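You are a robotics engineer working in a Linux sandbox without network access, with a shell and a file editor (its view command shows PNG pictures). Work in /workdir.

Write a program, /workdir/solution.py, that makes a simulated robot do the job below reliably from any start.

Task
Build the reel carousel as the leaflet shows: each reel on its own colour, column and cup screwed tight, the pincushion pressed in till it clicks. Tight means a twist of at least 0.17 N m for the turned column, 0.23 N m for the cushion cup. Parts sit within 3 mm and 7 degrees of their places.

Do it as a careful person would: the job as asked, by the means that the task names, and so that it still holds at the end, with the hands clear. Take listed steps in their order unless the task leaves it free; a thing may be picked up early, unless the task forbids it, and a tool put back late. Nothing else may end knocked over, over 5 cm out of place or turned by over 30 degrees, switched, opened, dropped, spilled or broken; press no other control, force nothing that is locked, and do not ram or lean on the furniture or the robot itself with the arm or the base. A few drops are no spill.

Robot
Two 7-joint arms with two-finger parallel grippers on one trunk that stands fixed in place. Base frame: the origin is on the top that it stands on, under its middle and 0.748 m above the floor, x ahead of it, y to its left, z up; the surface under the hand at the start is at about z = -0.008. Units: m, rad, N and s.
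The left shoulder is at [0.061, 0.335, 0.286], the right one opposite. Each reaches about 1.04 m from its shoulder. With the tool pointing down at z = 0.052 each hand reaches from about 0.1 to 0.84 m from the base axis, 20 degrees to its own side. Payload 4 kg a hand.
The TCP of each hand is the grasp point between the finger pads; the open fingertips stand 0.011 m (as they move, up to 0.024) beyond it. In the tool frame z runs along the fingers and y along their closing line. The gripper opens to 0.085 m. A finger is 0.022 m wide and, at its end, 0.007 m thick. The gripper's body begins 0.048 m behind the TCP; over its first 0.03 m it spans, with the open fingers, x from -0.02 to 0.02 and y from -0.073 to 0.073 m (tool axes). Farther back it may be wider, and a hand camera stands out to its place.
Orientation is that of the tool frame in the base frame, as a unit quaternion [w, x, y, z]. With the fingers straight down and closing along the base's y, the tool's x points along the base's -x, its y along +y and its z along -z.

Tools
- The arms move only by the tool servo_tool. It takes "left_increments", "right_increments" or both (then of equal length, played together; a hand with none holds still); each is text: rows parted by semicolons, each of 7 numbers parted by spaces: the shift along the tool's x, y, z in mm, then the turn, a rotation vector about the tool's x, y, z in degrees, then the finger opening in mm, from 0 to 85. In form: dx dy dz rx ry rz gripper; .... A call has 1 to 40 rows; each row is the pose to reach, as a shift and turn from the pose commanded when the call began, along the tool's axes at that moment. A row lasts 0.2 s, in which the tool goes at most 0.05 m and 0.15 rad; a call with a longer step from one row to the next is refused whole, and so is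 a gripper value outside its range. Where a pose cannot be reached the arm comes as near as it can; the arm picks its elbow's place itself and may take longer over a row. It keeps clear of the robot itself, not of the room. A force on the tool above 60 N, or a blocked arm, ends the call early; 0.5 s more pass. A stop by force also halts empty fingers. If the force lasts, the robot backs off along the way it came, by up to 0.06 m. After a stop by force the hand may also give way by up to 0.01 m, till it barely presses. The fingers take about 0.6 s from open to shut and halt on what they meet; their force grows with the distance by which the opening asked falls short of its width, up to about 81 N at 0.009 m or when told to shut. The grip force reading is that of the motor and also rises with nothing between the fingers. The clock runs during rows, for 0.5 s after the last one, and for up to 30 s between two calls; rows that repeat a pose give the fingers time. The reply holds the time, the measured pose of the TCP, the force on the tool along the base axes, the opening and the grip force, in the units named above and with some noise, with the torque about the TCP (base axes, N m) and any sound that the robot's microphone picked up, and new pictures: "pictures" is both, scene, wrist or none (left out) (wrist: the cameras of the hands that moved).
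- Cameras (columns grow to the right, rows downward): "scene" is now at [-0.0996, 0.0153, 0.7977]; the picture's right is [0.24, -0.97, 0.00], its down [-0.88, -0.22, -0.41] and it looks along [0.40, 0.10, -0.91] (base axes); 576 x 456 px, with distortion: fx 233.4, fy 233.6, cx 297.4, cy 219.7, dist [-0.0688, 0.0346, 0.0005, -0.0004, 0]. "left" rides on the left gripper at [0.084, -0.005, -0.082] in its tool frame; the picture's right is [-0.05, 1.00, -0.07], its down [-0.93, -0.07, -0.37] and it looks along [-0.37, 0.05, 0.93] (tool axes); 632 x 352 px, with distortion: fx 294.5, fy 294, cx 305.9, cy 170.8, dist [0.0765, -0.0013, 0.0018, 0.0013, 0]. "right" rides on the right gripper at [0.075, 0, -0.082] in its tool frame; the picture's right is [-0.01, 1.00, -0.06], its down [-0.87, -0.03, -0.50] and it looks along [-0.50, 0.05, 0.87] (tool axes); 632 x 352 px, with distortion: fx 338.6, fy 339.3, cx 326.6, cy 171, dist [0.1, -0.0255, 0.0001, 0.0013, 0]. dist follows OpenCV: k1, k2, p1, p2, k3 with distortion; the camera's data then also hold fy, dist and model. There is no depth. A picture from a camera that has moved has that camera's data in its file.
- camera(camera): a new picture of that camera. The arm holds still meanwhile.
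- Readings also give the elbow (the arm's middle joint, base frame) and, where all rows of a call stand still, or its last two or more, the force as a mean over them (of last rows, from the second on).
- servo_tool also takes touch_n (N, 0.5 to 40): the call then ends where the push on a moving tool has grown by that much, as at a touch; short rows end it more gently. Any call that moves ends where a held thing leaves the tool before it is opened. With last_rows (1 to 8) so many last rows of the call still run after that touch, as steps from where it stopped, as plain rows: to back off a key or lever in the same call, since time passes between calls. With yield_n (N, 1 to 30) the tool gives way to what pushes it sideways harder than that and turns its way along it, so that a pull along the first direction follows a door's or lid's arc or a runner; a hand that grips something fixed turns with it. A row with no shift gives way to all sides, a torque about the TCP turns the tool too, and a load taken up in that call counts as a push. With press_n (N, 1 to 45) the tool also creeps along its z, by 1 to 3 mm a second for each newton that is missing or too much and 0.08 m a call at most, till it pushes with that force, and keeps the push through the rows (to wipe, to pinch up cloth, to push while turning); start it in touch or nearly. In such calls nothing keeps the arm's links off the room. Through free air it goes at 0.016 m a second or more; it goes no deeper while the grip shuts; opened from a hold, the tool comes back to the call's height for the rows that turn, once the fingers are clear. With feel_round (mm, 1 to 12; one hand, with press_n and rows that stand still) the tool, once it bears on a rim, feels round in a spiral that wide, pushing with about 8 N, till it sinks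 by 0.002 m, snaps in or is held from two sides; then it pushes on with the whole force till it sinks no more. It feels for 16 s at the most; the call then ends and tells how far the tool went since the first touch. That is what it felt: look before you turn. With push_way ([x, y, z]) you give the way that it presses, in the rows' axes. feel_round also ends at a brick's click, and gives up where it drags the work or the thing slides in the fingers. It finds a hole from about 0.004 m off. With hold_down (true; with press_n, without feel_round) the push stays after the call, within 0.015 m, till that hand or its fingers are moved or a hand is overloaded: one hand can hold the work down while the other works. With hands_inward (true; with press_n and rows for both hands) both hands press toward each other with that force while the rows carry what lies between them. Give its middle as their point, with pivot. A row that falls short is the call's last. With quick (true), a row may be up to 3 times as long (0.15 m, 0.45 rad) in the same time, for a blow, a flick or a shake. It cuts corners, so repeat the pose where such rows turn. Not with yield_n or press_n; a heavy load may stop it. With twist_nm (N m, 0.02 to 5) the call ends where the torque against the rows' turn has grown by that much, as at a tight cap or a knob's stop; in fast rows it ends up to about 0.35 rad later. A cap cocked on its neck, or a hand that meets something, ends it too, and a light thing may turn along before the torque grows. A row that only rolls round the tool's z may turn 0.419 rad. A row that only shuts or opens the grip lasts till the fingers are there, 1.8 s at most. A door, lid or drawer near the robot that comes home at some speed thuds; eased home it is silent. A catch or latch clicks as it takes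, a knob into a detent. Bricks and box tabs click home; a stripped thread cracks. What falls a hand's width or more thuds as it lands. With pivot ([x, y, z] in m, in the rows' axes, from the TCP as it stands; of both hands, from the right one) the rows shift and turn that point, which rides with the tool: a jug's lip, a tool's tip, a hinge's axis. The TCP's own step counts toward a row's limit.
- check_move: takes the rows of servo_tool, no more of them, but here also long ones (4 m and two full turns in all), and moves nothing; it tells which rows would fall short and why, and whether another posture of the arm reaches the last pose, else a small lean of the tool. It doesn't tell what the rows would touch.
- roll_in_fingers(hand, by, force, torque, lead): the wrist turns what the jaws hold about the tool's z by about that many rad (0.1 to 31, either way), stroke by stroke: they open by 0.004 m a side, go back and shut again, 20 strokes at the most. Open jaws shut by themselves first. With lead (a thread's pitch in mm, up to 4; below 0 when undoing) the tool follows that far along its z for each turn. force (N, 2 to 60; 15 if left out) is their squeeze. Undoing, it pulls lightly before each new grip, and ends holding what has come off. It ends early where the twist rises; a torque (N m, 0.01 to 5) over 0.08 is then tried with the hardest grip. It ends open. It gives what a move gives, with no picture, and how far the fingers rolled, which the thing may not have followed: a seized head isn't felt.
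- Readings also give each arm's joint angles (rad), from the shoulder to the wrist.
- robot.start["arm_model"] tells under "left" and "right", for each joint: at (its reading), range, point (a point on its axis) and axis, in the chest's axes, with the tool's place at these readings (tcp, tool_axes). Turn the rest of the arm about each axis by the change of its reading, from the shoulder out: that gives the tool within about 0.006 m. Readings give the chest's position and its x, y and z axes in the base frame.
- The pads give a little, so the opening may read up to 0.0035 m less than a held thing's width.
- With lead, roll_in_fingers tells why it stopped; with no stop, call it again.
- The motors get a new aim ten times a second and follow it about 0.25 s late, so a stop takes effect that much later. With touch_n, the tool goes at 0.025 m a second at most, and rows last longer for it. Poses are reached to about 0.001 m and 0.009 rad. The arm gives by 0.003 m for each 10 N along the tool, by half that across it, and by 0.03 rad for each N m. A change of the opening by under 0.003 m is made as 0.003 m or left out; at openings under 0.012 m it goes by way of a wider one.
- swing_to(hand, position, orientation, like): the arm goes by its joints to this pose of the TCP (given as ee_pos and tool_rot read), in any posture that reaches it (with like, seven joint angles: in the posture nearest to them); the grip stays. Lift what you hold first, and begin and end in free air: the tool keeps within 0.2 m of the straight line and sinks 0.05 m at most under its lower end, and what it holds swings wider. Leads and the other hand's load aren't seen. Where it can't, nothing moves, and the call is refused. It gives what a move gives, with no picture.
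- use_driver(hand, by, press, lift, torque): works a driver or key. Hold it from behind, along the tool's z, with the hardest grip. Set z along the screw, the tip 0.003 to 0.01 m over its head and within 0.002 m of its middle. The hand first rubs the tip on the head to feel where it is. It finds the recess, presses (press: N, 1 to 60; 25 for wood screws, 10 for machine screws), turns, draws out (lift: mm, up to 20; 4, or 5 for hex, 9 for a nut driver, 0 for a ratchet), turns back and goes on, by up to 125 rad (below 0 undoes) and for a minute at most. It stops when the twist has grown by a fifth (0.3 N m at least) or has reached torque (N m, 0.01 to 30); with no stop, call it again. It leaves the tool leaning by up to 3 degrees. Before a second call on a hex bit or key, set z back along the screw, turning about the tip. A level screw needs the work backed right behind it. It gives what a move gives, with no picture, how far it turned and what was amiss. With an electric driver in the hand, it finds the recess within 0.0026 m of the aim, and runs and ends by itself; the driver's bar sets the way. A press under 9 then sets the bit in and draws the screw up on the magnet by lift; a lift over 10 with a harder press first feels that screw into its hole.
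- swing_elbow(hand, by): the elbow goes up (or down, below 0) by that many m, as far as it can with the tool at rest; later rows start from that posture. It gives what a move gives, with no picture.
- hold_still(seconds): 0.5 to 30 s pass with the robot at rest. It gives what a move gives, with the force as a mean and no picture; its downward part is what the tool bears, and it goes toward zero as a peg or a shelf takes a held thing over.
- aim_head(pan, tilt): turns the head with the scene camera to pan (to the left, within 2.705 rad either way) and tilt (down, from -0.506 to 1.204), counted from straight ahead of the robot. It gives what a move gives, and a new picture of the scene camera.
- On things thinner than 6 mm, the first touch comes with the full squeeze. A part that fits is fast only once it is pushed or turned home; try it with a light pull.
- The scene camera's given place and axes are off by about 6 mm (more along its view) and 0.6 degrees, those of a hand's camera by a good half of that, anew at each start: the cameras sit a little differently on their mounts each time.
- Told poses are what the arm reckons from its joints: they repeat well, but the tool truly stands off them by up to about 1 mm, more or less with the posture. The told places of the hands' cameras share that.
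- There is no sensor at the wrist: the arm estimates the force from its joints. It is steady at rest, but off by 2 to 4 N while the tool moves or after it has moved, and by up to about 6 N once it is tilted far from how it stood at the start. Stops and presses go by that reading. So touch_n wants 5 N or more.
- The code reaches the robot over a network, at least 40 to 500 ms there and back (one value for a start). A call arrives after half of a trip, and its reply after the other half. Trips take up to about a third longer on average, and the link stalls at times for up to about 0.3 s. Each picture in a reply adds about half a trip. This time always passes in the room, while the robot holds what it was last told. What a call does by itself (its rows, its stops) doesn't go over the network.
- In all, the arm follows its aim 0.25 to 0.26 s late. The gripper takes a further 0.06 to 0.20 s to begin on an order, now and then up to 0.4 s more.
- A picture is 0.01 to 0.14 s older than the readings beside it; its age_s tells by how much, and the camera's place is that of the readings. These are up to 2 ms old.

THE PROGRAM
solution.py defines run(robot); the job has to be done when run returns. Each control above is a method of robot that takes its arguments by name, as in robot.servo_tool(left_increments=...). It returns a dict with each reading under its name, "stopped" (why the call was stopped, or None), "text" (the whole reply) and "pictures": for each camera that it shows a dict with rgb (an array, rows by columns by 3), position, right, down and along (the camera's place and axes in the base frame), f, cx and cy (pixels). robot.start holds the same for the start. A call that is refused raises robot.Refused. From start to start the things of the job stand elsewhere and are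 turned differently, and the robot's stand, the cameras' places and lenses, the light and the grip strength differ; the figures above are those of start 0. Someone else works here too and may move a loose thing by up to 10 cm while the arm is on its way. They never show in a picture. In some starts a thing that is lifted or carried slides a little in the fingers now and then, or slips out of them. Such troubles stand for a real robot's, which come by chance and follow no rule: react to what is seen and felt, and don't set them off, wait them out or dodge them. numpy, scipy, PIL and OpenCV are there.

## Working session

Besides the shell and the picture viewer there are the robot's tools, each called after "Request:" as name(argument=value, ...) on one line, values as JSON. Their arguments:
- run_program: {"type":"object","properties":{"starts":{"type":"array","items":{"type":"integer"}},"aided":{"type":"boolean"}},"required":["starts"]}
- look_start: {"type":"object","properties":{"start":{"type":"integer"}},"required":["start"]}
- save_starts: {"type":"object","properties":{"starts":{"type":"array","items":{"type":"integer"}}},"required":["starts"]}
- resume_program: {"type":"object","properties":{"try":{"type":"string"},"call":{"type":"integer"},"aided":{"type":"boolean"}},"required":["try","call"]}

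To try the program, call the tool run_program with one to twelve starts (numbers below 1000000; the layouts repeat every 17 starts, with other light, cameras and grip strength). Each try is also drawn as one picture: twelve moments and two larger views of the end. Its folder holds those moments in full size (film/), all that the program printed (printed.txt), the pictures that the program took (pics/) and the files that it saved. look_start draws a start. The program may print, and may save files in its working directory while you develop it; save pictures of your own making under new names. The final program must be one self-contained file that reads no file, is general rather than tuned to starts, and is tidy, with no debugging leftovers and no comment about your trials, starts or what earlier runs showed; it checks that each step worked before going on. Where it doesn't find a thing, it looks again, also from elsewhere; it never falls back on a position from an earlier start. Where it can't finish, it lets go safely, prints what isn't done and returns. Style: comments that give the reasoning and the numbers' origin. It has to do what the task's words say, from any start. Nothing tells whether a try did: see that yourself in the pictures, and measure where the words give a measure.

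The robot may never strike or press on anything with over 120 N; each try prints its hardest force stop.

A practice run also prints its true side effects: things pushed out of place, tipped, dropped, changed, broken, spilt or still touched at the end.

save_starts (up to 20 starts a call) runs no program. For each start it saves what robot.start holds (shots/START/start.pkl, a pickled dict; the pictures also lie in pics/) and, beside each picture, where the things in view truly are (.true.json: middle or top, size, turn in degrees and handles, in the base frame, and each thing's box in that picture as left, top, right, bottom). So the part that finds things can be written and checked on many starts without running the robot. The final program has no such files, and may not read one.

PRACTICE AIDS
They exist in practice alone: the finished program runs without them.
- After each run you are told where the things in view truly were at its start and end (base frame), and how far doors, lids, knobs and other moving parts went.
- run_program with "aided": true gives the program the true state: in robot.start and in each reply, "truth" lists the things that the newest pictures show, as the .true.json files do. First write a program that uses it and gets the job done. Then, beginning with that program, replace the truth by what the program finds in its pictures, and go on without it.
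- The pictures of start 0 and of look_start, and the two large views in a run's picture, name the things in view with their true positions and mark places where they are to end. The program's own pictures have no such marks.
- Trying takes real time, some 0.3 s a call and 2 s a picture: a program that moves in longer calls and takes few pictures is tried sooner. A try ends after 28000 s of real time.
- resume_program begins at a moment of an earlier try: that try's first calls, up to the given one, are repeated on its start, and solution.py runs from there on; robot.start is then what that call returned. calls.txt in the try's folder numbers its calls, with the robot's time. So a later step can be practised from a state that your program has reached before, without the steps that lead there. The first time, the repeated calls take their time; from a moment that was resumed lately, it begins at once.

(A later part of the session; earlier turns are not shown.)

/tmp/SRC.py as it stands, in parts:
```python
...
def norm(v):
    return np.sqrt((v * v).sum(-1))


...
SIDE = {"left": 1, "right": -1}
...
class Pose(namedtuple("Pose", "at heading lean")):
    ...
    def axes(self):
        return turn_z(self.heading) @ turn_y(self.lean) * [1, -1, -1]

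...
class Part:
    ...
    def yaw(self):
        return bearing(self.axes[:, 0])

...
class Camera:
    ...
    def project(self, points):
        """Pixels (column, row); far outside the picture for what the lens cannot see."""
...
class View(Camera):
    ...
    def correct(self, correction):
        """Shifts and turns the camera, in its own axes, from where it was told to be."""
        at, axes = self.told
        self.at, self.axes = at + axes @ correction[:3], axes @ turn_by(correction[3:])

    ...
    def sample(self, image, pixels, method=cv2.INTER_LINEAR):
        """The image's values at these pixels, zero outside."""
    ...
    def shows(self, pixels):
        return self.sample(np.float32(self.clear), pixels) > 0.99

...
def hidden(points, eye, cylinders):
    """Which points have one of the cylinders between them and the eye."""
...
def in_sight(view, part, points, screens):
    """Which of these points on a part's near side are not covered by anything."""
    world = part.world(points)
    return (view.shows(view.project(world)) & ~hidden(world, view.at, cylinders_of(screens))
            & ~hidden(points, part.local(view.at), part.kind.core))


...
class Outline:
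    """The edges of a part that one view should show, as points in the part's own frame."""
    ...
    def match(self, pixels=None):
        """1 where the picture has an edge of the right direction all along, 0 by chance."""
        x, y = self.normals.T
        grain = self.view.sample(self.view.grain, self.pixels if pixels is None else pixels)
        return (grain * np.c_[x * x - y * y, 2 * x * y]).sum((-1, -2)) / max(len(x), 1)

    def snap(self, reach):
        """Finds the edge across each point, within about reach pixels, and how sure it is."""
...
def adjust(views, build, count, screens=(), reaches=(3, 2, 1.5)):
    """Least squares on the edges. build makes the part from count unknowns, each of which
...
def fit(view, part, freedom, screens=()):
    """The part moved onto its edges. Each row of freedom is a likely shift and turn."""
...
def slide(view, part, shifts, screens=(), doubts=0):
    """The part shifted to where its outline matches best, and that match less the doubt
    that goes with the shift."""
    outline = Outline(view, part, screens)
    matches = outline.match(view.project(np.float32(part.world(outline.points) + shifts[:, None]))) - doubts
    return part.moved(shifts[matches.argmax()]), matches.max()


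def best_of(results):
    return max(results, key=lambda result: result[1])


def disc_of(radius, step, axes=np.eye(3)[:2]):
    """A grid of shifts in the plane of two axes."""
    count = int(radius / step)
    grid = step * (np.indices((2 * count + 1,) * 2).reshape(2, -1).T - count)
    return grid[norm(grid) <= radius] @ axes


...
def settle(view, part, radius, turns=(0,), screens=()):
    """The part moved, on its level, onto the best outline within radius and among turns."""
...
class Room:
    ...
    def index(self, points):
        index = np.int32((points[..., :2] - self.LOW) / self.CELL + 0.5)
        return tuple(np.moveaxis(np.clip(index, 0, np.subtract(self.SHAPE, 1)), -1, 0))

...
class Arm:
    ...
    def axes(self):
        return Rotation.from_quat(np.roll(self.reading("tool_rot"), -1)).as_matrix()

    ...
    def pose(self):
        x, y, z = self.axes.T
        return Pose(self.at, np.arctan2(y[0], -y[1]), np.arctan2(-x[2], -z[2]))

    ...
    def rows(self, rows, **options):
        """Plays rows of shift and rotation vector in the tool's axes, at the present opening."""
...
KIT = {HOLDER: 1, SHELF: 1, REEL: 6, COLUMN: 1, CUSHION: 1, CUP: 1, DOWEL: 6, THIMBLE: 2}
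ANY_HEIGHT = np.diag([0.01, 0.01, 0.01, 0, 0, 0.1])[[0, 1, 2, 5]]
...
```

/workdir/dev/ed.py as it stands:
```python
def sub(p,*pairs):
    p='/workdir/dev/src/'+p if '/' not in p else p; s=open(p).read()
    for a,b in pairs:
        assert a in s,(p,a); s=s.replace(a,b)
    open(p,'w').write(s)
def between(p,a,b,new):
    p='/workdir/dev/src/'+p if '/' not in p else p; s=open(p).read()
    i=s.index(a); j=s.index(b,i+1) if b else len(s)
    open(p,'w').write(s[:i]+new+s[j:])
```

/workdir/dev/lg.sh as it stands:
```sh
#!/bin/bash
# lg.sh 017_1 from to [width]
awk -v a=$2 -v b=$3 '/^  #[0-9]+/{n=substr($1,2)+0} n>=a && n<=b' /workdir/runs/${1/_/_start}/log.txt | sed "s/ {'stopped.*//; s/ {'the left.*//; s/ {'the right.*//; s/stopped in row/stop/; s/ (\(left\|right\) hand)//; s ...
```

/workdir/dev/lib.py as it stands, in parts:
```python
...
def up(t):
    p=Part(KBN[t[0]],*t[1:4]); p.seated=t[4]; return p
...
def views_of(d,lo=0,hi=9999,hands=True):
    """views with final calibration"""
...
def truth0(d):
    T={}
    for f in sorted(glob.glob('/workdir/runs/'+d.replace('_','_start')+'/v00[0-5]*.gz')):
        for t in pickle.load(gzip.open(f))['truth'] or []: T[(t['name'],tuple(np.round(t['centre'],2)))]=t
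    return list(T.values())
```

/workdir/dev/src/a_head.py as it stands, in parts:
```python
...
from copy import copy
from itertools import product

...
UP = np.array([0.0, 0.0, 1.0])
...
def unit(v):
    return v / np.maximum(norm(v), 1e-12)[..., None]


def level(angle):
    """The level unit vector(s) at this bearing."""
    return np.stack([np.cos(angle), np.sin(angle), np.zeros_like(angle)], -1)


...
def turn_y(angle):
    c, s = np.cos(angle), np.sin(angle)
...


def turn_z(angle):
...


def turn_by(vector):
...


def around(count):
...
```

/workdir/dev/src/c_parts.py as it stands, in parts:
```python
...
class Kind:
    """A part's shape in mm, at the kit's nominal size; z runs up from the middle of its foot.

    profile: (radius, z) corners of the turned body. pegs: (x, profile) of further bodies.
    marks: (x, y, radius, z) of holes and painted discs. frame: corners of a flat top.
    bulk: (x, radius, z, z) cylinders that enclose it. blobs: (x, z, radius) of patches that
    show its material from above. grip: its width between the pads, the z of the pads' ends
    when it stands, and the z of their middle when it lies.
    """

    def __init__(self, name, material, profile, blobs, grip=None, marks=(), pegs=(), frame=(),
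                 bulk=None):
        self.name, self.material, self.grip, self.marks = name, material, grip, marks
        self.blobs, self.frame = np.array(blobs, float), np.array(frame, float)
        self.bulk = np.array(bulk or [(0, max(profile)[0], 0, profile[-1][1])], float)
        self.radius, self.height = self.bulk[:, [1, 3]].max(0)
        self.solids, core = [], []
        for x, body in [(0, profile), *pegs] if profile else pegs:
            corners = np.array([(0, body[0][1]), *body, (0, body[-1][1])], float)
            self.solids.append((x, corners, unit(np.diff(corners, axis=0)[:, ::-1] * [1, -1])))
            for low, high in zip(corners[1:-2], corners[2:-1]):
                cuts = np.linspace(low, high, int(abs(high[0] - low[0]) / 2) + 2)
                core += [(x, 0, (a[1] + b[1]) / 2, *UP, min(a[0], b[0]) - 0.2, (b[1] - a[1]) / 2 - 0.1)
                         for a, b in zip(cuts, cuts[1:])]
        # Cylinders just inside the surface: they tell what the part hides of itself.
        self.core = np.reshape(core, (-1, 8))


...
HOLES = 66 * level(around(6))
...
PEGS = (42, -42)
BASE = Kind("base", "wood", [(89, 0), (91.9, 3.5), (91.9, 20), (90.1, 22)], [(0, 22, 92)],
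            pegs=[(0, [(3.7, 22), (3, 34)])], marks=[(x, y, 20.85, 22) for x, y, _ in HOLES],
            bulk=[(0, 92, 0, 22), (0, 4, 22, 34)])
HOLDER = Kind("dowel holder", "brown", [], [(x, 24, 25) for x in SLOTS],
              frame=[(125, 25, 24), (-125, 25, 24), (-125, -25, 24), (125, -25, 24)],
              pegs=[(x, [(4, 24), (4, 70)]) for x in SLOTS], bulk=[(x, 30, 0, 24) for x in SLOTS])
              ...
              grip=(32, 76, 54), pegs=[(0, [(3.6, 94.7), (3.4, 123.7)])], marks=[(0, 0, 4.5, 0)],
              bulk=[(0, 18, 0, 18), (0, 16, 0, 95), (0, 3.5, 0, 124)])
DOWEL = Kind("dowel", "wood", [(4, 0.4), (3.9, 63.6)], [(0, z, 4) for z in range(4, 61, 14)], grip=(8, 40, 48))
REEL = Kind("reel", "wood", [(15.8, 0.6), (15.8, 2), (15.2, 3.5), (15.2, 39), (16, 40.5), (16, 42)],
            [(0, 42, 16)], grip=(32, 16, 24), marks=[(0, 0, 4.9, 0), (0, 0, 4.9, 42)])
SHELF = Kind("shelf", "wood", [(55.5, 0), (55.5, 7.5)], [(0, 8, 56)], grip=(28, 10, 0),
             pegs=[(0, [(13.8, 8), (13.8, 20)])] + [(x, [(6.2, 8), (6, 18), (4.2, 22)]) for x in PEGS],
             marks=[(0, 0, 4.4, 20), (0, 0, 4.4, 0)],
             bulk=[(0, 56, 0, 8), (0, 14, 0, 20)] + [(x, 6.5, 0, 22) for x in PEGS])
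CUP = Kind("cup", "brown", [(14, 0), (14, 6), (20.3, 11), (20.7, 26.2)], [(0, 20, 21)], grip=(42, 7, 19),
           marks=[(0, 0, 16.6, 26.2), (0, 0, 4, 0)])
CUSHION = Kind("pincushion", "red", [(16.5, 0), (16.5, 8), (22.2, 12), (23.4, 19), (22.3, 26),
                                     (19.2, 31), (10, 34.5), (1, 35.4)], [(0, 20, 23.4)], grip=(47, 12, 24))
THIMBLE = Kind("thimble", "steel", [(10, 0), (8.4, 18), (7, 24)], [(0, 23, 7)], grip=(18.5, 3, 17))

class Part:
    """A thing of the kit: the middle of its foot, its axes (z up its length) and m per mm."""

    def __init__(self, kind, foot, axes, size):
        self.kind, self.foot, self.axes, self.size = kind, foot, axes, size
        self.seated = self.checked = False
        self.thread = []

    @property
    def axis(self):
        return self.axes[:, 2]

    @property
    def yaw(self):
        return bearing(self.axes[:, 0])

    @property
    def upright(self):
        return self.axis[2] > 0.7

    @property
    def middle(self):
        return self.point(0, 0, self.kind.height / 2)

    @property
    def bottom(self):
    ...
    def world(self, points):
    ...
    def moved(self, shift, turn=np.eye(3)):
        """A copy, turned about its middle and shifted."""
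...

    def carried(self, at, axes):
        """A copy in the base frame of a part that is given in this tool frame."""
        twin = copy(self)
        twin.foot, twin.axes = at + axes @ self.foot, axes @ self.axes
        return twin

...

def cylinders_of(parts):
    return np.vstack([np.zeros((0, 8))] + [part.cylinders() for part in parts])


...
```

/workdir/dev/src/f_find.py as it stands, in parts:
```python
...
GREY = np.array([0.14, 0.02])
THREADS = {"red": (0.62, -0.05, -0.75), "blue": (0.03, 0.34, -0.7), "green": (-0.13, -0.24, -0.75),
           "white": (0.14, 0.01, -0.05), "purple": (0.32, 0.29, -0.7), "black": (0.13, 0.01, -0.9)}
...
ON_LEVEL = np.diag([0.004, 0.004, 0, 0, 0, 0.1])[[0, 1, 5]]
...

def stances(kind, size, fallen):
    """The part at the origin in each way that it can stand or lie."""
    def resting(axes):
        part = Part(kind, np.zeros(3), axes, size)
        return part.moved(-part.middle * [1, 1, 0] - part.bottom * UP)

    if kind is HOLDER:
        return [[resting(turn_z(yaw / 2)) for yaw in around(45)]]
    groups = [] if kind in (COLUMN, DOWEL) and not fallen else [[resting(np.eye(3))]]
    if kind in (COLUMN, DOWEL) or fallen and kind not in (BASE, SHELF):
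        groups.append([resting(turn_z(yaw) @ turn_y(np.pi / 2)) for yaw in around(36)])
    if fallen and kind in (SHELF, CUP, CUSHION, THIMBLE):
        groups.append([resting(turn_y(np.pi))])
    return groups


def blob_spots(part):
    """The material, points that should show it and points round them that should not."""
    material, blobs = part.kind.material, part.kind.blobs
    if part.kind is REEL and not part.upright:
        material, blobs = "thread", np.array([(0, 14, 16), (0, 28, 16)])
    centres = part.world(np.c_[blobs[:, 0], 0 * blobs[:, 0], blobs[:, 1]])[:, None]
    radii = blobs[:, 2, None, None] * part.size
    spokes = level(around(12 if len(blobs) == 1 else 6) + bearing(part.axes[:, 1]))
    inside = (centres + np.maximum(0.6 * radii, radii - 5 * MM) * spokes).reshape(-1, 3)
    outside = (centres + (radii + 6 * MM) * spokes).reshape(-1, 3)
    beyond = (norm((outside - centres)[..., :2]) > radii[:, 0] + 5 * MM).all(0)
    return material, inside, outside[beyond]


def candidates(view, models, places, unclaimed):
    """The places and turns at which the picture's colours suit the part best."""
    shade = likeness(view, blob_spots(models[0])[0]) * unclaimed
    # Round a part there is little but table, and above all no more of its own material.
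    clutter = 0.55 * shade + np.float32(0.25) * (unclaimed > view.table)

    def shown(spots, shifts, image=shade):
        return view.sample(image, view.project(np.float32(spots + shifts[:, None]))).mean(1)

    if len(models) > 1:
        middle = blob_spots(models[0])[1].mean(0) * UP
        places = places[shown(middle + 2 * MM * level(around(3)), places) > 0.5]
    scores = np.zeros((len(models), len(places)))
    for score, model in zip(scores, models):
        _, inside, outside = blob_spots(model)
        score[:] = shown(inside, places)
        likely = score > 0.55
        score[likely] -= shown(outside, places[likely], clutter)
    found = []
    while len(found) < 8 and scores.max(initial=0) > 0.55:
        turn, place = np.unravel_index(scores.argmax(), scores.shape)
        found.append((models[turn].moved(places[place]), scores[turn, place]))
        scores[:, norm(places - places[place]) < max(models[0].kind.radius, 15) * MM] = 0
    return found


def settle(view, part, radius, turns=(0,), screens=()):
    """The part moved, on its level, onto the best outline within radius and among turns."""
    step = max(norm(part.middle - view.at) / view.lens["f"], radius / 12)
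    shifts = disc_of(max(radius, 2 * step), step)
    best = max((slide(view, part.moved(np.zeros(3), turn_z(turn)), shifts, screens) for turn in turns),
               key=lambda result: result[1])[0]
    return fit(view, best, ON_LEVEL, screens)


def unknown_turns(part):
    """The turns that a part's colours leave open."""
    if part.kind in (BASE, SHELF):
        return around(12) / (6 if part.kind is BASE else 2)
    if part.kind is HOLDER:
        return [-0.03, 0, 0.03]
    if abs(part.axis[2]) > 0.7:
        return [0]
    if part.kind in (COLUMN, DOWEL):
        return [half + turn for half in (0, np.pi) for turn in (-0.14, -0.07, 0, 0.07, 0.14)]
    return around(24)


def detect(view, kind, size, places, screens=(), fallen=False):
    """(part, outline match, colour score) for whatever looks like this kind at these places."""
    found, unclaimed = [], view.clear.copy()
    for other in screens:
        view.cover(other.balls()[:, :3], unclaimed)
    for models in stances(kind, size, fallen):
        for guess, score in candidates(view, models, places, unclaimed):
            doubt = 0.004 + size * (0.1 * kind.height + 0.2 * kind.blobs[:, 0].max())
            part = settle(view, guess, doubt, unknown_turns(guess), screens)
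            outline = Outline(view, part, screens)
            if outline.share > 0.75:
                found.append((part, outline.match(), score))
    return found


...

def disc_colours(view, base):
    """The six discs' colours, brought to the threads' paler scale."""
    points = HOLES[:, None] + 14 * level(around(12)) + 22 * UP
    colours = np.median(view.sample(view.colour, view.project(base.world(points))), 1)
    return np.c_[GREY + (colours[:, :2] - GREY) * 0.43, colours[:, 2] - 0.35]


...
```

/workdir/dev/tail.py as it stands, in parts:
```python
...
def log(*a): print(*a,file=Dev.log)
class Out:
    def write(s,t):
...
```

View /workdir/dev/a.png

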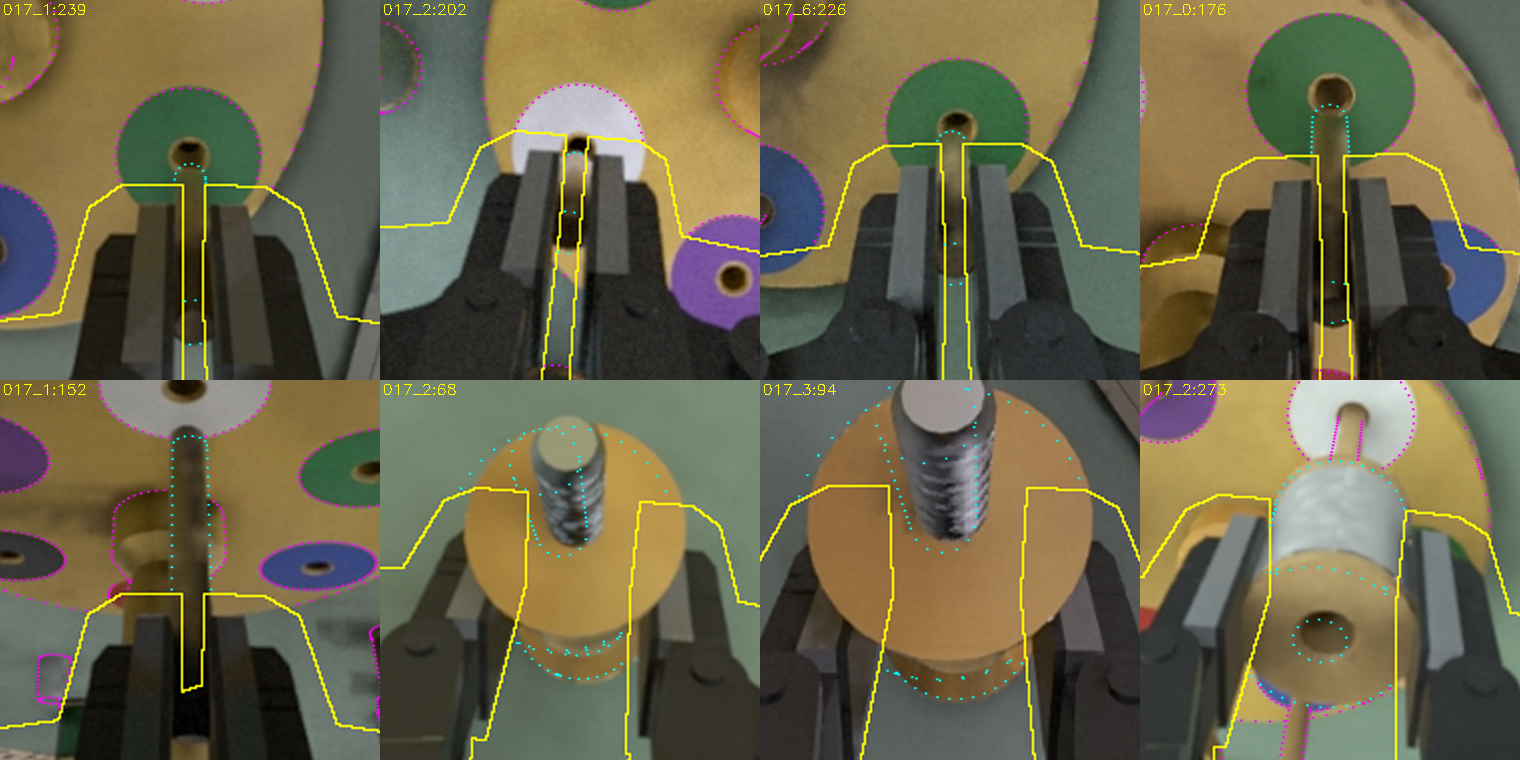

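```bash
cd /workdir/dev && cat > st.py <<'EOF'
import re,glob,sys,numpy as np
np.set_printoptions(precision=1,suppress=True,linewidth=250)
R={}
for f in sorted(glob.glob(f'/workdir/runs/{sys.argv[1]}*/log.txt')):
    for l in open(f):
        m=re.match(r"  seated (\w+) felt \[(.*?)\] \('seen', \[(.*?)\], 'yaw(.*?)', 'share(.*?) m(.*?)'",l)
        if m: R.setdefault(m[1],[]).append([float(m[2].split()[2]),float(m[3].split(',')[2]),float(m[6])*10])
for k,r in R.items():
    r=np.array(r); print(k,len(r),*[f'{n} {np.percentile(r[:,i],[0,10,50,90,100])}' for i,n in enumerate(('felt','seen','m*10'))])
EOF
python3 st.py 017; python3 sum.py 017 p; ./lg.sh 017_0 96 140 130 | head -50
```

```text
column 7 felt [0.  0.  0.  0.  0.1] seen [-2.5 -2.2 -1.5  2.1  2.4] m*10 [5.5 5.5 5.9 6.2 6.2]
dowel 48 felt [-2.5 -1.4 -0.5  0.2  1.2] seen [-2.8 -2.4 -1.1  1.   2.5] m*10 [4.5 5.5 6.2 7.3 8. ]
reel 36 felt [-4.9 -3.5 -1.6 -0.8 -0.3] seen [-1.7 -0.7  0.2  0.9  1.2] m*10 [6.4 7.1 7.9 8.7 8.8]
shelf 6 felt [-0.2  0.1  0.7  5.2  6.4] seen [0.7 0.7 0.9 1.6 2.1] m*10 [7.6 7.6 8.1 8.3 8.5]
cup 5 felt [0.  0.  0.2 0.8 1.1] seen [-0.5 -0.4  0.8  1.9  2.3] m*10 [8.4 8.4 8.5 8.6 8.6]
pincushion 10 felt [0.  0.7 1.9 2.6 2.8] seen [1.4 1.8 2.1 2.6 2.8] m*10 [7.6 8.1 8.9 9.3 9.3]
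thimble 10 felt [-0.3 -0.1  0.7  1.4  4.1] seen [-2.3 -1.9 -0.4  0.9  1.2] m*10 [5.  6.2 7.4 8.  8.5]
017_start0 dowel [ 3.22  3.63 -0.53] 68.6848029 | pincushion [ 0.74  0.18 -3.08] 191.766369 | END #614 t1130 cpu34
017_start1 dowel [1.86 0.57 1.71] 69.3750556907 | END #367 t777 cpu48
017_start2 dowel [2.27 2.97 1.35] 66.9154932090 | pincushion [-0.11 -1.03 -3.69] 190.521943 | END #564 t1094 cpu35
017_start3 dowel [ 4.26 -3.95 -2.24] 67.8229930 | END #453 t842 cpu45
017_start4 dowel [ 4.52 -0.42 -0.39] 67.7057282 | pincushion [ 1.17  0.19 -2.86] 191.330298 | END #551 t994 cpu38
017_start5 END #273 t531 cpu36
017_start6 dowel [ 2.01 -3.21 -1.21] 69.2182505 | pincushion [ 0.81 -0.06 -2.07] 191.555577 | END #602 t1056 cpu34
017_start7 dowel [2.41 0.68 0.6 ] 68.2853940595 | pincushion [ 1.29  0.51 -2.1 ] 191.891555 | END #558 t1014 cpu37
  #96 t206 l n1  [386.2  59.  121.3] h1.00 l0.00 F [1.2, 0.0, 1.3] w46.4/46 g0 e0.18  
  #97 t208 l n1  [385.   58.9 121.7] h1.00 l-0.00 F [-1.0, -0.7, 1.8] w33.1/0 g79 e0.18  
  #98 t209 l n4 {'press_n': 12} [385.   58.9 121.7] h1.00 l-0.00 F [-3.2, 0.6, 11.3] w33.1/0 g79 e0.18  
  #99 t212 l n9 {'twist_nm': 0.25} [384.2  56.9 121.3] h-2.20 l0.00 F [-3.0, 0.1, 9.6] w33.1/0 g79 e0.20  
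  #100 t215 l n8  [384.7  57.1 121.5] h-2.39 l-0.00 F [-3.5, -3.7, 9.8] w33.1/0 g79 e0.21  
  #101 t216 l n1  [386.2  59.4 120.3] h-2.39 l0.00 F [0.3, 0.1, 3.8] w45.7/46 g0 e0.21  
  #102 t218 l n6  [386.4  59.1 120.6] h-2.50 l-0.00 F [0.1, -0.7, 0.4] w45.7/46 g0 e0.21  
   twist -0.03
  #103 t221 l n9  [385.8  58.9 120.8] h1.00 l-0.00 F [1.9, -0.9, 3.8] w45.7/46 g0 e0.28  
  #104 t222 l n1  [385.7  59.4 120.7] h1.00 l-0.00 F [1.9, -0.7, 3.9] w45.7/46 g0 e0.28  
  #105 t224 l n1  [387.   58.7 121. ] h1.00 l0.00 F [2.2, -2.7, 2.7] w33.1/0 g81 e0.28  
  #106 t225 l n4 {'press_n': 12} [387.1  58.7 121. ] h1.00 l0.00 F [-1.5, -1.8, 14.0] w33.1/0 g81 e0.28  
  #107 t228 l n9 {'twist_nm': 0.25} [386.   57.5 120.7] h-2.20 l-0.00 F [-2.4, -1.1, 12.2] w33.1/0 g81 e0.20  
  #108 t230 l n8  [385.8  57.6 120.7] h-2.39 l0.00 F [-1.5, -1.2, 11.8] w33.1/0 g81 e0.21  
  #109 t232 l n1  [385.9  59.8 120.4] h-2.39 l0.00 F [-0.4, -0.8, 0.1] w45.7/46 g0 e0.21  
  #110 t234 l n6  [386.1  59.5 120.2] h-2.49 l-0.00 F [1.2, -0.2, 1.9] w45.7/46 g0 e0.21  
   twist 0.02
  #111 t237 l n9  [386.7  58.5 121.3] h1.00 l-0.00 F [0.2, -0.2, 2.0] w45.7/46 g0 e0.28  
  #112 t238 l n1  [385.   59.6 119.4] h1.00 l-0.00 F [0.8, -1.3, 1.8] w45.7/46 g0 e0.28  
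  #113 t239 l n1  [386.   59.5 119.8] h1.00 l0.00 F [3.4, -3.6, 3.8] w32.8/0 g81 e0.28  
  #114 t241 l n4 {'press_n': 12} [386.1  59.5 119.7] h1.00 l0.00 F [1.9, -3.0, 13.2] w32.8/0 g80 e0.28  
  #115 t244 l n9 {'twist_nm': 0.25} [385.4  59.5 119.2] h-2.19 l0.00 F [0.5, 0.3, 12.6] w32.8/0 g80 e0.20  
  #116 t246 l n8  [385.4  59.6 119.1] h-2.39 l0.00 F [0.4, 0.0, 15.5] w32.8/0 g80 e0.21  
  #117 t248 l n1  [385.2  60.2 121.3] h-2.40 l0.00 F [0.9, -0.2, 3.8] w46.4/46 g0 e0.21  
  #118 t250 l n6  [385.7  60.1 121. ] h-2.49 l0.00 F [1.3, -0.7, 2.0] w46.4/46 g0 e0.22  
   twist 0.17
  #119 t253 l n9  [385.5  59.8 121.5] h1.00 l0.00 F [0.3, 0.2, 0.8] w46.4/46 g0 e0.28  
  #120 t254 l n1  [385.8  59.1 118.8] h1.00 l0.00 F [0.5, 0.7, 0.9] w46.4/46 g0 e0.28  
  #121 t255 l n1  [384.8  59.7 119.3] h1.00 l0.00 F [-1.5, 0.0, 2.9] w33.1/0 g81 e0.28  
  #122 t257 l n4 {'press_n': 12} [384.9  59.7 119.3] h1.00 l0.00 F [-4.1, 1.1, 11.6] w33.1/0 g81 e0.28  
  #123 t260 l n9 {'twist_nm': 0.25} [386.9  61.4 118.9] h-2.20 l0.01 F [-2.2, 3.1, 12.2] w33.1/0 g80 e0.20  
  #124 t262 l n8  [386.9  61.2 118.9] h-2.39 l0.00 F [1.8, 3.6, 15.2] w33.1/0 g81 e0.21  
  #125 t264 l n1  [385.9  59.7 120.9] h-2.40 l-0.00 F [1.7, -0.3, 2.4] w45.7/46 g0 e0.21  
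  #126 t266 l n6  [385.7  59.6 120.7] h-2.50 l-0.00 F [0.5, -1.0, 0.9] w45.7/46 g0 e0.22  
   twist 0.02
  #127 t269 l n9  [385.6  58.7 121.3] h1.00 l0.00 F [1.4, -1.7, 1.8] w45.7/46 g0 e0.28  
  #128 t270 l n1  [386.3  60.2 118.4] h1.00 l0.00 F [0.3, -1.9, 3.2] w45.7/46 g0 e0.27  
  #129 t272 l n1  [385.8  60.4 118.6] h1.00 l0.00 F [-0.6, -1.1, 3.1] w33.1/0 g80 e0.27  
  #130 t273 l n4 {'press_n': 12} [385.9  60.4 118.5] h1.01 l0.00 F [-2.6, -0.1, 12.0] w33.1/0 g80 e0.27  
  #131 t276 l n9 {'twist_nm': 0.25} [386.1  60.9 118.1] h-2.19 l0.01 F [-0.2, 6.7, 13.3] w33.1/0 g79 e0.20  
  #132 t278 l n8  [385.7  60.6 118. ] h-2.39 l0.01 F [-0.5, 1.8, 8.0] w33.1/0 g79 e0.21  
  #133 t280 l n1  [385.9  60.  117.4] h-2.40 l0.00 F [1.5, -0.4, 1.9] w46.4/46 g0 e0.22  
  #134 t282 l n6  [386.2  60.1 117.4] h-2.49 l-0.01 F [1.4, -1.8, 0.1] w46.4/46 g0 e0.22  
   twist 0.00
  #135 t285 l n9  [386.1  59.2 117.2] h1.00 l-0.00 F [0.6, -0.7, 3.3] w46.4/46 g0 e0.27  
  #136 t286 l n1  [386.   59.7 118.4] h1.00 l0.00 F [1.0, 0.0, 3.4] w46.4/46 g0 e0.27  
  #137 t288 l n1  [385.2  60.3 118.4] h1.00 l-0.00 F [-0.2, 2.6, 3.5] w32.8/0 g79 e0.27  
  #138 t289 l n4 {'press_n': 12} [385.2  60.3 118.4] h1.00 l-0.00 F [-1.8, 3.2, 10.6] w32.8/0 g79 e0.27  
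  #139 t292 l n9 {'twist_nm': 0.25} [386.6  60.3 118.2] h-0.73 l-0.00 F [1.8, -0.8, 1.8] w33.1/0 g80 e0.00 stop 6: the torque grew
  #140 t293 l n4 {'press_n': 12} [386.6  60.2 118.2] h-0.73 l-0.00 F [1.0, 1.2, 12.0] w33.1/0 g80 e0.00  
```

```bash
cd /workdir/dev && cat > e2.py <<'EOF'
from ed import *
sub('a_head.py',('from itertools import product','from itertools import permutations, product'))
sub('c_parts.py',
('''    when it stands, and the z of their middle when it lies.
''','''    when it stands, and the z of their middle when it lies. tilts: the degrees from upright at
    which it rests on the table, the usual way first.
'''),
('''                 bulk=None):
        self.name, self.material, self.grip, self.marks = name, material, grip, marks
''','''                 bulk=None, tilts=(0,)):
        self.name, self.material, self.grip, self.marks = name, material, grip, marks
        self.tilts = np.radians(tilts)
'''),
('''(0, 3.5, 0, 124)])''','''(0, 3.5, 0, 124)], tilts=(90, 0))'''),
('''for z in range(4, 61, 14)], grip=(8, 40, 48))''','''for z in range(4, 61, 14)],
             grip=(8, 40, 48), tilts=(90, 0))'''),
('''(0, 0, 4.9, 42)])''','''(0, 0, 4.9, 42)], tilts=(0, 90))'''),
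('''(0, 0, 4, 0)])''','''(0, 0, 4, 0)], bulk=[(0, 14, 0, 11), (0, 20.7, 11, 26.2)],
           tilts=(0, 60, 90, 180))'''),
('''[(0, 20, 23.4)], grip=(47, 12, 24))''','''[(0, 20, 23.4)], grip=(47, 12, 21),
               bulk=[(0, 16.5, 0, 32), (0, 23.4, 13, 26), (0, 8, 0, 35.4)], tilts=(0, 65, 105, 145, 180))'''),
('''[(0, 23, 7)], grip=(18.5, 3, 17))''','''[(0, 23, 7)], grip=(18.5, 3, 12),
               tilts=(0, 95, 180))'''),
('''    @property
    def middle(self):''','''    @property
    def plumb(self):
        return abs(self.axis[2]) > 0.99

    @property
    def tilt(self):
        return np.arccos(np.clip(self.axis[2], -1, 1))

    @property
    def middle(self):'''),
('''def cylinders_of(parts):''','''def resting(kind, size, tilt, yaw=0.0):
    """A part that rests on the level of the origin, with its middle over it."""
    part = Part(kind, np.zeros(3), turn_z(yaw) @ turn_y(tilt), size)
    return part.moved(-part.middle * [1, 1, 0] - part.bottom * UP)


def cylinders_of(parts):'''))
between('f_find.py','def stances(','def blob_spots','''def stances(kind, size, fallen):
    """For each way that the part can stand or lie, that stance in all turns that matter."""
    if kind is HOLDER:
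        return [[resting(kind, size, 0, yaw / 2) for yaw in around(45)]]
    return [[resting(kind, size, tilt, yaw) for yaw in around(36 if tilt and len(kind.blobs) > 1 else 1)]
            for tilt in kind.tilts[:None if fallen else 1]]


''')
sub('f_find.py',
('''    if part.kind is REEL and not part.upright:
        material, blobs = "thread", np.array([(0, 14, 16), (0, 28, 16)])
''','''    if len(blobs) == 1 and not part.plumb:
        half = part.kind.height / 2
        blobs = np.array([(0, half, (half + part.kind.radius) / 2)])
        material = "thread" if part.kind is REEL else material
'''),
('''    best = max((slide(view, part.moved(np.zeros(3), turn_z(turn)), shifts, screens) for turn in turns),
               key=lambda result: result[1])[0]
    return fit(view, best, ON_LEVEL, screens)
''','''    best = best_of(slide(view, part.turned(turn), shifts, screens) for turn in turns)[0]
    if part.kind is SHELF:
        best = turn_to_pegs(view, fit(view, best, ON_LEVEL, screens), screens)
    return fit(view, best, ON_LEVEL, screens)


def turn_to_pegs(view, shelf, screens):
    """The shelf turned so that its dark pegs lie on the darkest spots of their circle."""
    turns = around(120)
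    points = shelf.world(PEGS[0] * level(turns) + 16 * UP)
    pixels = view.project(points)
    shown = view.shows(pixels) & ~hidden(points, view.at, cylinders_of(screens))
    light = view.sample(view.light, pixels)
    darkness = shown * (np.average(light, weights=shown + 1e-6) - light)
    darkness = ndimage.gaussian_filter1d(darkness, 2, mode="wrap").reshape(2, -1).sum(0)
    return shelf.moved(np.zeros(3), turn_by(shelf.axis * turns[darkness.argmax()]))
'''),
('''    if part.kind in (BASE, SHELF):
        return around(12) / (6 if part.kind is BASE else 2)
''','''    if part.kind is BASE:
        return around(12) / 6
'''),
('''    if abs(part.axis[2]) > 0.7:
        return [0]''','''    if part.plumb:
        return [0]'''),
('''            if outline.share > 0.75:
''','''            # The holder also matches a slot or two off, but then one end is over bare table.
            if outline.share > 0.75 and not (kind is HOLDER and bareness(view, part).max() > 0.4):
'''),
('''def candidates(''','''def bareness(view, part):
    """For each of the part's blobs, the share of it where the picture shows the table."""
    spots = view.project(blob_spots(part)[1])
    return view.sample(view.table, spots).reshape(len(part.kind.blobs), -1).mean(1)


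def candidates('''))
between('f_find.py','def disc_colours(',None,'''def disc_colours(view, base, screens=()):
    """The six discs' colours, brought to the threads' paler scale; nan for one that is hidden.

    They are taken near the rims, which stand out from under the reels.
    """
    colours = np.full((len(HOLES), 3), np.nan)
    for colour, hole in zip(colours, HOLES):
        points = hole + 18 * level(around(24)) + 22 * UP
        points = points[in_sight(view, base, points, screens)]
        if len(points) > 4:
            colour[:] = np.median(view.sample(view.colour, view.project(base.world(points))), 0)
    return np.c_[GREY + (colours[:, :2] - GREY) * 0.43, colours[:, 2] - 0.35]


def unlikeness(colours, names):
    """A table of how far each colour is from each of these threads'."""
    apart = (np.array(colours)[:, None] - [THREADS[name] for name in names]) / [0.1, 0.1, 0.3]
    return (apart**2).sum(-1)


def name_colours(colours, names):
    """For each colour a different one of these threads' names."""
    return [names[k] for k in linear_sum_assignment(unlikeness(colours, names))[1]]


''')
sub('c_parts.py',('''    def carried(self, at, axes):''','''    def turned(self, angle):
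        return self.moved(np.zeros(3), turn_z(angle))

    def carried(self, at, axes):'''))
open('src/f_find.py','a').write('''def new_edges(view, known):
    """The picture's edge directions as complex numbers, without those of the known parts."""
    fresh = view.clear.copy()
    for part in known:
        outline = Outline(view, part, [other for other in known if other is not part])
        along = 3 * outline.normals[:, ::-1] * [1, -1]
        strokes = np.stack([outline.pixels - along, outline.pixels + along], 1)
        cv2.polylines(fresh, np.int32(strokes.round()), False, 0, 2)
    return (view.grain[..., 0] + 1j * view.grain[..., 1]) * fresh


def guess_poses(view, kind, size, anchors, known):
    """The part in every attitude near each anchor, wherever new edges suit it best."""
    # A dowel or a reel is the same either way up. The steps move a part's ends by 3 mm.
    last = {DOWEL: 90, REEL: 90, SHELF: 60}.get(kind, 180)
    models = [resting(kind, size, tilt, yaw) for tilt in np.radians(np.arange(0, last + 1, 15))
              for yaw in around(int(kind.height * np.sin(tilt)) + 1)]
    border, guesses = 70, []
    edges = np.pad(new_edges(view, known), border)
    for anchor in anchors:
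        pixel = (anchor - view.at) @ view.axes[:, 2] / view.lens["f"]
        steps = np.int32(disc_of(min(0.042 / pixel, border), 2, np.eye(2)))
        for model in models:
            part = model.moved(anchor - model.middle)
            outline = Outline(view, part)
            if outline.share > 0.6:
                some = slice(0, None, len(outline.points) // 48 + 1)
                spots = np.int32(outline.pixels[some].round()) + border
                found = edges.take((steps @ [1, edges.shape[1]])[:, None] + spots @ [1, edges.shape[1]])
                matches = (found @ np.complex64(outline.normals[some] @ [1, -1j]) ** 2).real / len(spots)
                guesses.append((part.moved(view.axes[:, :2] @ steps[matches.argmax()] * pixel), matches.max()))
    return [part for part, _ in sorted(guesses, key=lambda guess: -guess[1])[:200]]


def triangulate(views, guesses, known):
    """The pose that suits two views best, from guesses made in the first, and its match."""
    edges = [new_edges(view, known) for view in views]

    def agreement(part):
        matches = []
        for view, fresh in zip(views, edges):
            outline = Outline(view, part, known)
            found = fresh[tuple(np.int32(outline.pixels.round()).T[::-1])]
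            match = (found @ (outline.normals @ [1, -1j]) ** 2).real / max(len(found), 1)
            matches.append(match * min(outline.share / 0.5, 1))
        return min(matches)

    def at_its_depth(part):
        ray = unit(part.middle - views[0].at)
        across = unit(np.cross(ray, views[1].at - views[0].at))
        return slide(views[1], part, disc_of(0.04, 0.002, [ray, 0.1 * across])[::7], known)[0]

    def fitted(part):
        def build(unknowns):
            return part.moved(0.006 * unknowns[:3], turn_by(part.axes[:, :2] @ unknowns[3:] * 0.2))

        return adjust(views, build, 5, known, (4, 3, 2, 1.5))

    parts = [fitted(part) for part in sorted(map(at_its_depth, guesses), key=agreement)[-12:]]
    return best_of([(part, agreement(part)) for part in parts] + [(None, 0)])


''')
EOF
python3 e2.py; python3 -c "
from lib import *
for k in KIT: print(k.name,k.radius,k.height,[round(resting(k,1,t).middle[2],1) for t in k.tilts])"
```

```text
dowel holder 30.0 24.0 [np.float64(12.0)]
shelf 56.0 22.0 [np.float64(11.0)]
reel 16.0 42.0 [np.float64(21.0), np.float64(16.0)]
column 18.0 124.0 [np.float64(18.0), np.float64(62.0)]
pincushion 23.4 35.4 [np.float64(17.7), np.float64(23.2), np.float64(24.8), np.float64(21.2), np.float64(17.7)]
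cup 20.7 26.2 [np.float64(13.1), np.float64(19.0), np.float64(20.7), np.float64(13.1)]
dowel 4.0 63.6 [np.float64(4.0), np.float64(31.8)]
thimble 10.0 24.0 [np.float64(12.0), np.float64(11.0), np.float64(12.0)]
```

```bash
cd /workdir/dev && grep -h "^  base" ../runs/017_start*/log.txt | grep -o "share[0-9.]* m[0-9.-]*" | sed 's/share//; s/m//' | sort -k2 -n | head -12 | tr '\n' '|'; echo; grep -h "^  base" ../runs/017_start*/log.txt | grep -o "share[0-9.]*" | sort | head -12 | tr '\n' ' '; echo;  grep -h "^  confirm" ../runs/017_start*/log.txt | grep -o "m0[0-9.]*" | sort | head -12 | tr '\n' ' '; echo; grep -h "^  calib" ../runs/017_start*/log.txt | cut -c1-190; grep "^  base" ../runs/017_start2/log.txt | awk 'NR%4==1' | cut -c1-100
```

```text
0.00 0.00|0.00 0.00|0.00 0.00|0.00 0.00|0.00 0.00|0.00 0.00|0.00 0.00|0.00 0.00|0.00 0.00|0.07 0.84|0.22 0.84|0.09 0.85|
share0.00 share0.00 share0.00 share0.00 share0.00 share0.00 share0.00 share0.00 share0.00 share0.07 share0.09 share0.11 
m0.54 m0.56 m0.56 m0.57 m0.58 m0.58 m0.60 m0.62 m0.63 m0.63 m0.64 m0.66 
  calib [-0.24 -5.19  7.2  -0.18 -2.13 -3.42] [ 1.47  3.39  1.44  0.75  0.9  -7.94] base[384.  59.   9.] size1.0554  err[ 0.1  0.  -0.6] tilt0 carousel ['green', 'white', 'purple', 'black', 
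  calib [-3.01 -2.41  4.84  2.79  2.8   1.61] [-0.67 -1.01  3.98 -2.4   0.23  4.17] base[311. 339.  10.] size0.9515  err[-0.4 -0.8 -0. ] tilt0 carousel ['green', 'white', 'purple', 'black', 
  calib [ 1.43  0.5  -7.63 -3.6  -2.64  2.51] [ 2.55  1.11 -0.27 -5.39 -1.11 -3.51] base[215.  64.  10.] size1.0218  err[-0.9  1.   1.7] tilt0 carousel ['black', 'red', 'blue', 'green', 'whi
  calib [ 1.1   0.1   1.52  1.05 -4.03 -1.71] [-2.1   0.14  6.32 -2.81  1.2  -2.28] base[ 368. -116.   15.] size1.0768  err[-0.2  0.8  0.4] tilt0 carousel ['green', 'white', 'purple', 'black
  calib [ 0.78 -4.43  1.3   1.96  7.95  1.83] [-1.01  1.6   4.58  0.22 -1.71 -3.04] base[387. 240.  10.] size0.9836  err[-1.3  0.2  0.8] tilt0 carousel ['green', 'white', 'purple', 'black', 
  calib [-1.46 -0.44 -4.89  0.12  1.79  2.86] [ 0.04 -1.58 -0.51 -2.77  5.68 -1.68] base[ 337. -203.   16.] size1.0603  err[ 0.4  0.2 -0.3] tilt0 carousel ['green', 'white', 'purple', 'black
  calib [  2.97   1.77 -11.06  -3.08   1.58  -2.79] [ 2.67  0.31 -4.12 -6.52 -6.83  3.21] base[393. -57.  11.] size0.9654  err[-0.6 -0.2 -0.1] tilt0 carousel ['black', 'red', 'blue', 'green'
  calib [ 1.37 -3.81  0.44 -0.93  2.54 -5.7 ] [ 1.76  2.29 -1.01  4.47  3.35  7.05] base[363. 407.  12.] size1.0525  err[-0.5 -0.5  0.4] tilt0 carousel ['blue', 'green', 'white', 'purple', '
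  base [0. 0. 0.] dyaw0.000 yaw5.3 share0.00 m0.00  err[-0.9  1.   1.7] tilt0 carousel
  base [-0.3 -0.3 -0.3] dyaw-0.001 yaw8.1 share0.60 m0.95  err[0.4 0.4 0.1] tilt0 carousel
  base [-0.5 -0.1  0.1] dyaw-0.001 yaw8.1 share0.57 m0.94  err[-0.2  0.7 -0. ] tilt0 carousel
  base [0.2 0.4 0.1] dyaw-0.000 yaw9.1 share0.58 m0.94  err[0.4 0.4 0.2] tilt0 carousel
  base [-0.1  0.5 -0.4] dyaw-0.001 yaw9.0 share0.32 m0.96  err[ 0.2 -0.3  3. ] tilt0 carousel
  base [-0.2 -1.   0.5] dyaw-0.003 yaw9.1 share0.46 m0.94  err[-0.4 -0.3  4.1] tilt0 carousel
  base [-0.9  0.5 -0.8] dyaw-0.001 yaw9.3 share0.27 m0.90  err[-1.5  0.3  3.4] tilt0 carousel
  base [-0.6  1.   0. ] dyaw0.001 yaw9.6 share0.15 m0.87  err[-1.1  1.3  0.1] tilt0 carousel
  base [-0.1 -0.   0.4] dyaw0.003 yaw9.7 share0.29 m0.90  err[-2.5  0.6  1.7] tilt0 carousel
  base [0.2 0.2 0.4] dyaw0.004 yaw7.6 share0.41 m0.92  err[-1.4  1.4  3.5] tilt0 carousel
```

```bash
cd /workdir/dev && cat > t_b.py <<'EOF'
from lib import *
for s in range(8):
    R={}
    for v in views_of('017_%d'%s,60):
        B=[p for p in v.parts if p.kind is BASE][0]; sc=[p for p in v.parts if p is not B]+([v.load] if v.load else [])
        T=[t for t in v.p['truth'] or [] if t['name']=='carousel base']
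        if not T or Outline(v,B,sc).share<0.15: continue
        B.foot=np.r_[B.foot[:2],v.job.room.floor]
        a=settle(v,B,0.003,[-.03,0,.03],sc)
        if Outline(v,a,sc).match()<0.7: continue
        b=fit(v,a,ANY_HEIGHT,sc)
        R.setdefault(v.cam,[]).append(np.r_[a.middle-T[0]['centre'],b.middle-T[0]['centre']]*1000)
    for c,r in R.items():
        r=np.array(r); print(s,c[0],len(r),'size %.3f/%.3f'%(B.size*1000,T[0]['size'][0]/.184 if T else 0),'fixed rms%.1f max%.1f z%.1f'%(np.sqrt((r[:,:2]**2).sum(1).mean()),norm(r[:,:2]).max(),r[0,2]),'free rms%.1f max%.1f z%.1f sd%.1f'%(np.sqrt((r[:,3:5]**2).sum(1).mean()),norm(r[:,3:5]).max(),r[:,5].mean(),r[:,5].std()))
EOF
python3 t_b.py
```

```text
0 l 21 size 1.055/1.060 fixed rms0.6 max1.0 z-0.6 free rms0.6 max1.1 z0.9 sd0.4
0 r 18 size 1.055/1.060 fixed rms0.5 max1.2 z-0.6 free rms0.4 max0.7 z-0.7 sd0.5
1 l 24 size 0.951/0.951 fixed rms0.9 max2.6 z-0.0 free rms0.7 max1.9 z0.1 sd0.3
1 r 8 size 0.951/0.951 fixed rms0.8 max1.1 z-0.0 free rms0.8 max1.1 z-0.1 sd0.1
2 l 28 size 1.022/1.027 fixed rms2.0 max6.3 z1.7 free rms1.7 max3.5 z3.5 sd0.6
2 r 16 size 1.022/1.027 fixed rms1.4 max2.4 z1.7 free rms0.8 max1.6 z0.0 sd0.2
3 r 19 size 1.077/1.076 fixed rms0.6 max1.9 z0.4 free rms1.8 max5.3 z-0.4 sd0.8
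3 l 24 size 1.077/1.076 fixed rms1.0 max1.7 z0.4 free rms0.9 max1.8 z0.6 sd0.5
4 l 34 size 0.984/0.989 fixed rms1.1 max1.8 z0.8 free rms1.2 max2.7 z0.6 sd0.5
4 r 8 size 0.984/0.989 fixed rms1.8 max2.2 z0.8 free rms1.7 max2.1 z1.0 sd0.3
5 l 18 size 1.060/1.060 fixed rms0.8 max1.4 z-0.3 free rms1.1 max2.7 z-0.3 sd0.6
5 r 5 size 1.060/1.060 fixed rms0.9 max1.2 z-0.3 free rms0.8 max1.1 z-0.4 sd0.6
6 l 20 size 0.965/0.967 fixed rms0.6 max1.2 z-0.1 free rms0.6 max1.2 z-0.2 sd0.2
6 r 18 size 0.965/0.967 fixed rms0.3 max0.5 z-0.1 free rms0.3 max0.5 z0.3 sd0.2
7 l 33 size 1.053/1.060 fixed rms0.9 max1.5 z0.4 free rms0.8 max1.5 z0.7 sd0.3
7 r 4 size 1.053/1.060 fixed rms1.3 max1.4 z0.4 free rms1.3 max1.4 z0.7 sd0.1
```

```bash
cd /workdir/dev && cat > t_c.py <<'EOF'
from lib import *
def cal2(sightings,pv,pa,pr):
    outlines = [[Outline(view, base) for view, base in pairs] for pairs in sightings]
    for outline in sum(outlines, []): outline.snap(1.5)
    first = sightings[0][0][1]
    likely = np.array([0.003, 0.003, 0.006] + [0.006] * 3 + [pa]*3+[pv] * 15+[pr]*15)
    def build(u):
        base = Part(BASE, first.foot + 0.03 * u[:3], turn_z(first.yaw + 0.1 * u[3]), first.size * (1 + 0.08 * u[4]))
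        return base, u[5:].reshape(2, -1) * likely
    def misfit(u):
        base, errors = build(u); rows = [u]
        for own, error in zip(outlines, errors):
            for k,outline in enumerate(own):
                outline.view.correct(error[:6])
                r=outline.misfit(base.moved(error[6:9]+error[9+3*k:12+3*k],turn_by(error[24+3*k:27+3*k])))
                rows.append(np.arcsinh(r/0.5)*0.5/1.0)
        return np.concatenate(rows)
    base, errors = build(least_squares(misfit, np.zeros(5 + 2*len(likely))).x)
    return base, errors[:, :6],errors
for s in range(8):
    V=list(views_of('017_%d'%s)); B=V[0].job.eyes.base; T=[t for t in truth0('017_%d'%s) if 'base' in t['name']][0]
    S=[[(v,fit(v,settle(v,B,0.004),ANY_HEIGHT)) for v in V[:10] if v.cam==c] for c in SIDE]
    if s==2: print([[np.round(v.arm.pose[1:],2).tolist() for v,_ in x] for x in S])
    W=[]
    for v in V[14::2]:
        b=[p for p in v.parts if p.kind is BASE][0]; sc=[p for p in v.parts if p is not b]+([v.load] if v.load else [])
        t=[t for t in v.p['truth'] or [] if t['name']=='carousel base']
        if t and Outline(v,b,sc).share>0.2 and Outline(v,settle(v,b,0.003,[-.03,0,.03],sc),sc).match()>0.7: W.append((v,b,sc,t[0]))
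    out=[]
    for f in (calibrate,lambda S:cal2(S,0.0004,0.0003,0),lambda S:cal2(S,0.0006,0.0003,0.002)):
        r=f(S); b0,C=r[:2]; E={c:[] for c in SIDE}
        if s==2 and len(r)>2: print((r[2][:,:24]*1000).round(1))
        for v,b,sc,t in W:
            v.correct(C[list(SIDE).index(v.cam)]); b=copy(b); b.size=b0.size; b.foot=np.r_[b.foot[:2],b0.foot[2]]
            a=settle(v,b,0.003,[-.03,0,.03],sc); E[v.cam].append([norm((a.middle-t['centre'])[:2]),fit(v,a,ANY_HEIGHT).middle[2]-t['centre'][2]])
        out.append('z%4.1f s%.3f '%((b0.middle[2]-T['centre'][2])*1000,b0.size*1000)+' '.join('%.1f/%4.1f'%tuple(np.mean(E[c],0)*1000) for c in SIDE if E[c]))
    print(s,' | '.join(out))
EOF
python3 t_c.py
```

```text
0 z-0.6 s1.055 0.6/ 1.0 0.4/-0.7 | z-0.4 s1.056 0.5/ 0.8 0.4/-0.2 | z-0.2 s1.056 0.5/ 0.9 0.4/ 0.0
1 z-0.0 s0.951 0.6/ 0.2 0.8/-0.1 | z-0.1 s0.952 0.7/ 0.0 0.6/-0.1 | z-0.2 s0.953 0.8/ 0.0 0.6/-0.0
[[[0.95, -0.0], [-0.05, -0.35], [-1.06, 0.35], [-2.06, -0.7], [-3.06, -0.0]], [[-3.08, -0.0], [2.2, -0.7], [0.2, 0.35], [0.2, -0.35], [-0.8, -0.0]]]
[[ 0.   1.9 -6.3  2.2  2.3 -2.1 -0.5  0.3  0.3 -0.4  0.3 -0.6 -0.1  0.8 -0.3 -0.4 -0.5  0.7 -0.7 -0.6  0.5  0.6  0.5  0.2]
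 [ 2.2  2.  -1.4 -3.8 -0.3 -3.2  0.5 -0.3 -0.3  0.3 -0.   0.2  0.2 -0.2 -0.1  0.5 -0.  -0.5 -0.3 -0.1 -0.1  0.3 -0.2  0.1]]
[[-0.1  1.9 -6.   2.5  2.8 -2.4 -0.4  0.2  0.2 -0.6  0.3 -0.6 -0.1  1.  -0.4 -0.5 -0.3  0.9 -0.9 -0.7  0.6  0.5  0.5  0.2]
 [ 2.2  2.1 -1.6 -3.6 -0.3 -3.1  0.4 -0.2 -0.2  0.4 -0.1  0.2  0.3 -0.3 -0.2  0.6 -0.1 -0.6 -0.1 -0.1 -0.2  0.5 -0.2  0.1]]
2 z 1.8 s1.022 1.3/ 3.4 1.2/ 0.1 | z 1.3 s1.024 1.6/ 2.0 0.7/ 1.0 | z 1.1 s1.024 1.7/ 1.7 0.7/ 1.1
3 z 0.4 s1.077 0.9/ 0.4 0.5/-0.6 | z 0.2 s1.077 0.8/ 0.2 0.5/-0.5 | z 0.3 s1.077 0.7/ 0.1 0.5/-0.4
4 z 0.8 s0.984 1.1/ 0.7 1.8/ 1.0 | z 0.9 s0.984 1.1/ 0.8 1.8/ 0.9 | z 0.9 s0.985 1.1/ 1.0 1.7/ 1.0
5 z-0.3 s1.060 0.7/-0.2 0.6/-0.4 | z-0.1 s1.058 0.8/-0.0 0.4/ 0.0 | z-0.1 s1.058 0.8/-0.1 0.4/ 0.1
6 z-0.1 s0.965 0.5/-0.2 0.3/ 0.4 | z 0.0 s0.964 0.5/ 0.0 0.3/ 0.2 | z-0.0 s0.963 0.5/-0.1 0.3/ 0.1
7 z 0.4 s1.052 0.9/ 0.6 1.3/ 0.8 | z 0.1 s1.054 0.9/ 0.2 0.9/ 0.5 | z 0.1 s1.054 0.9/ 0.3 0.8/ 0.5
```

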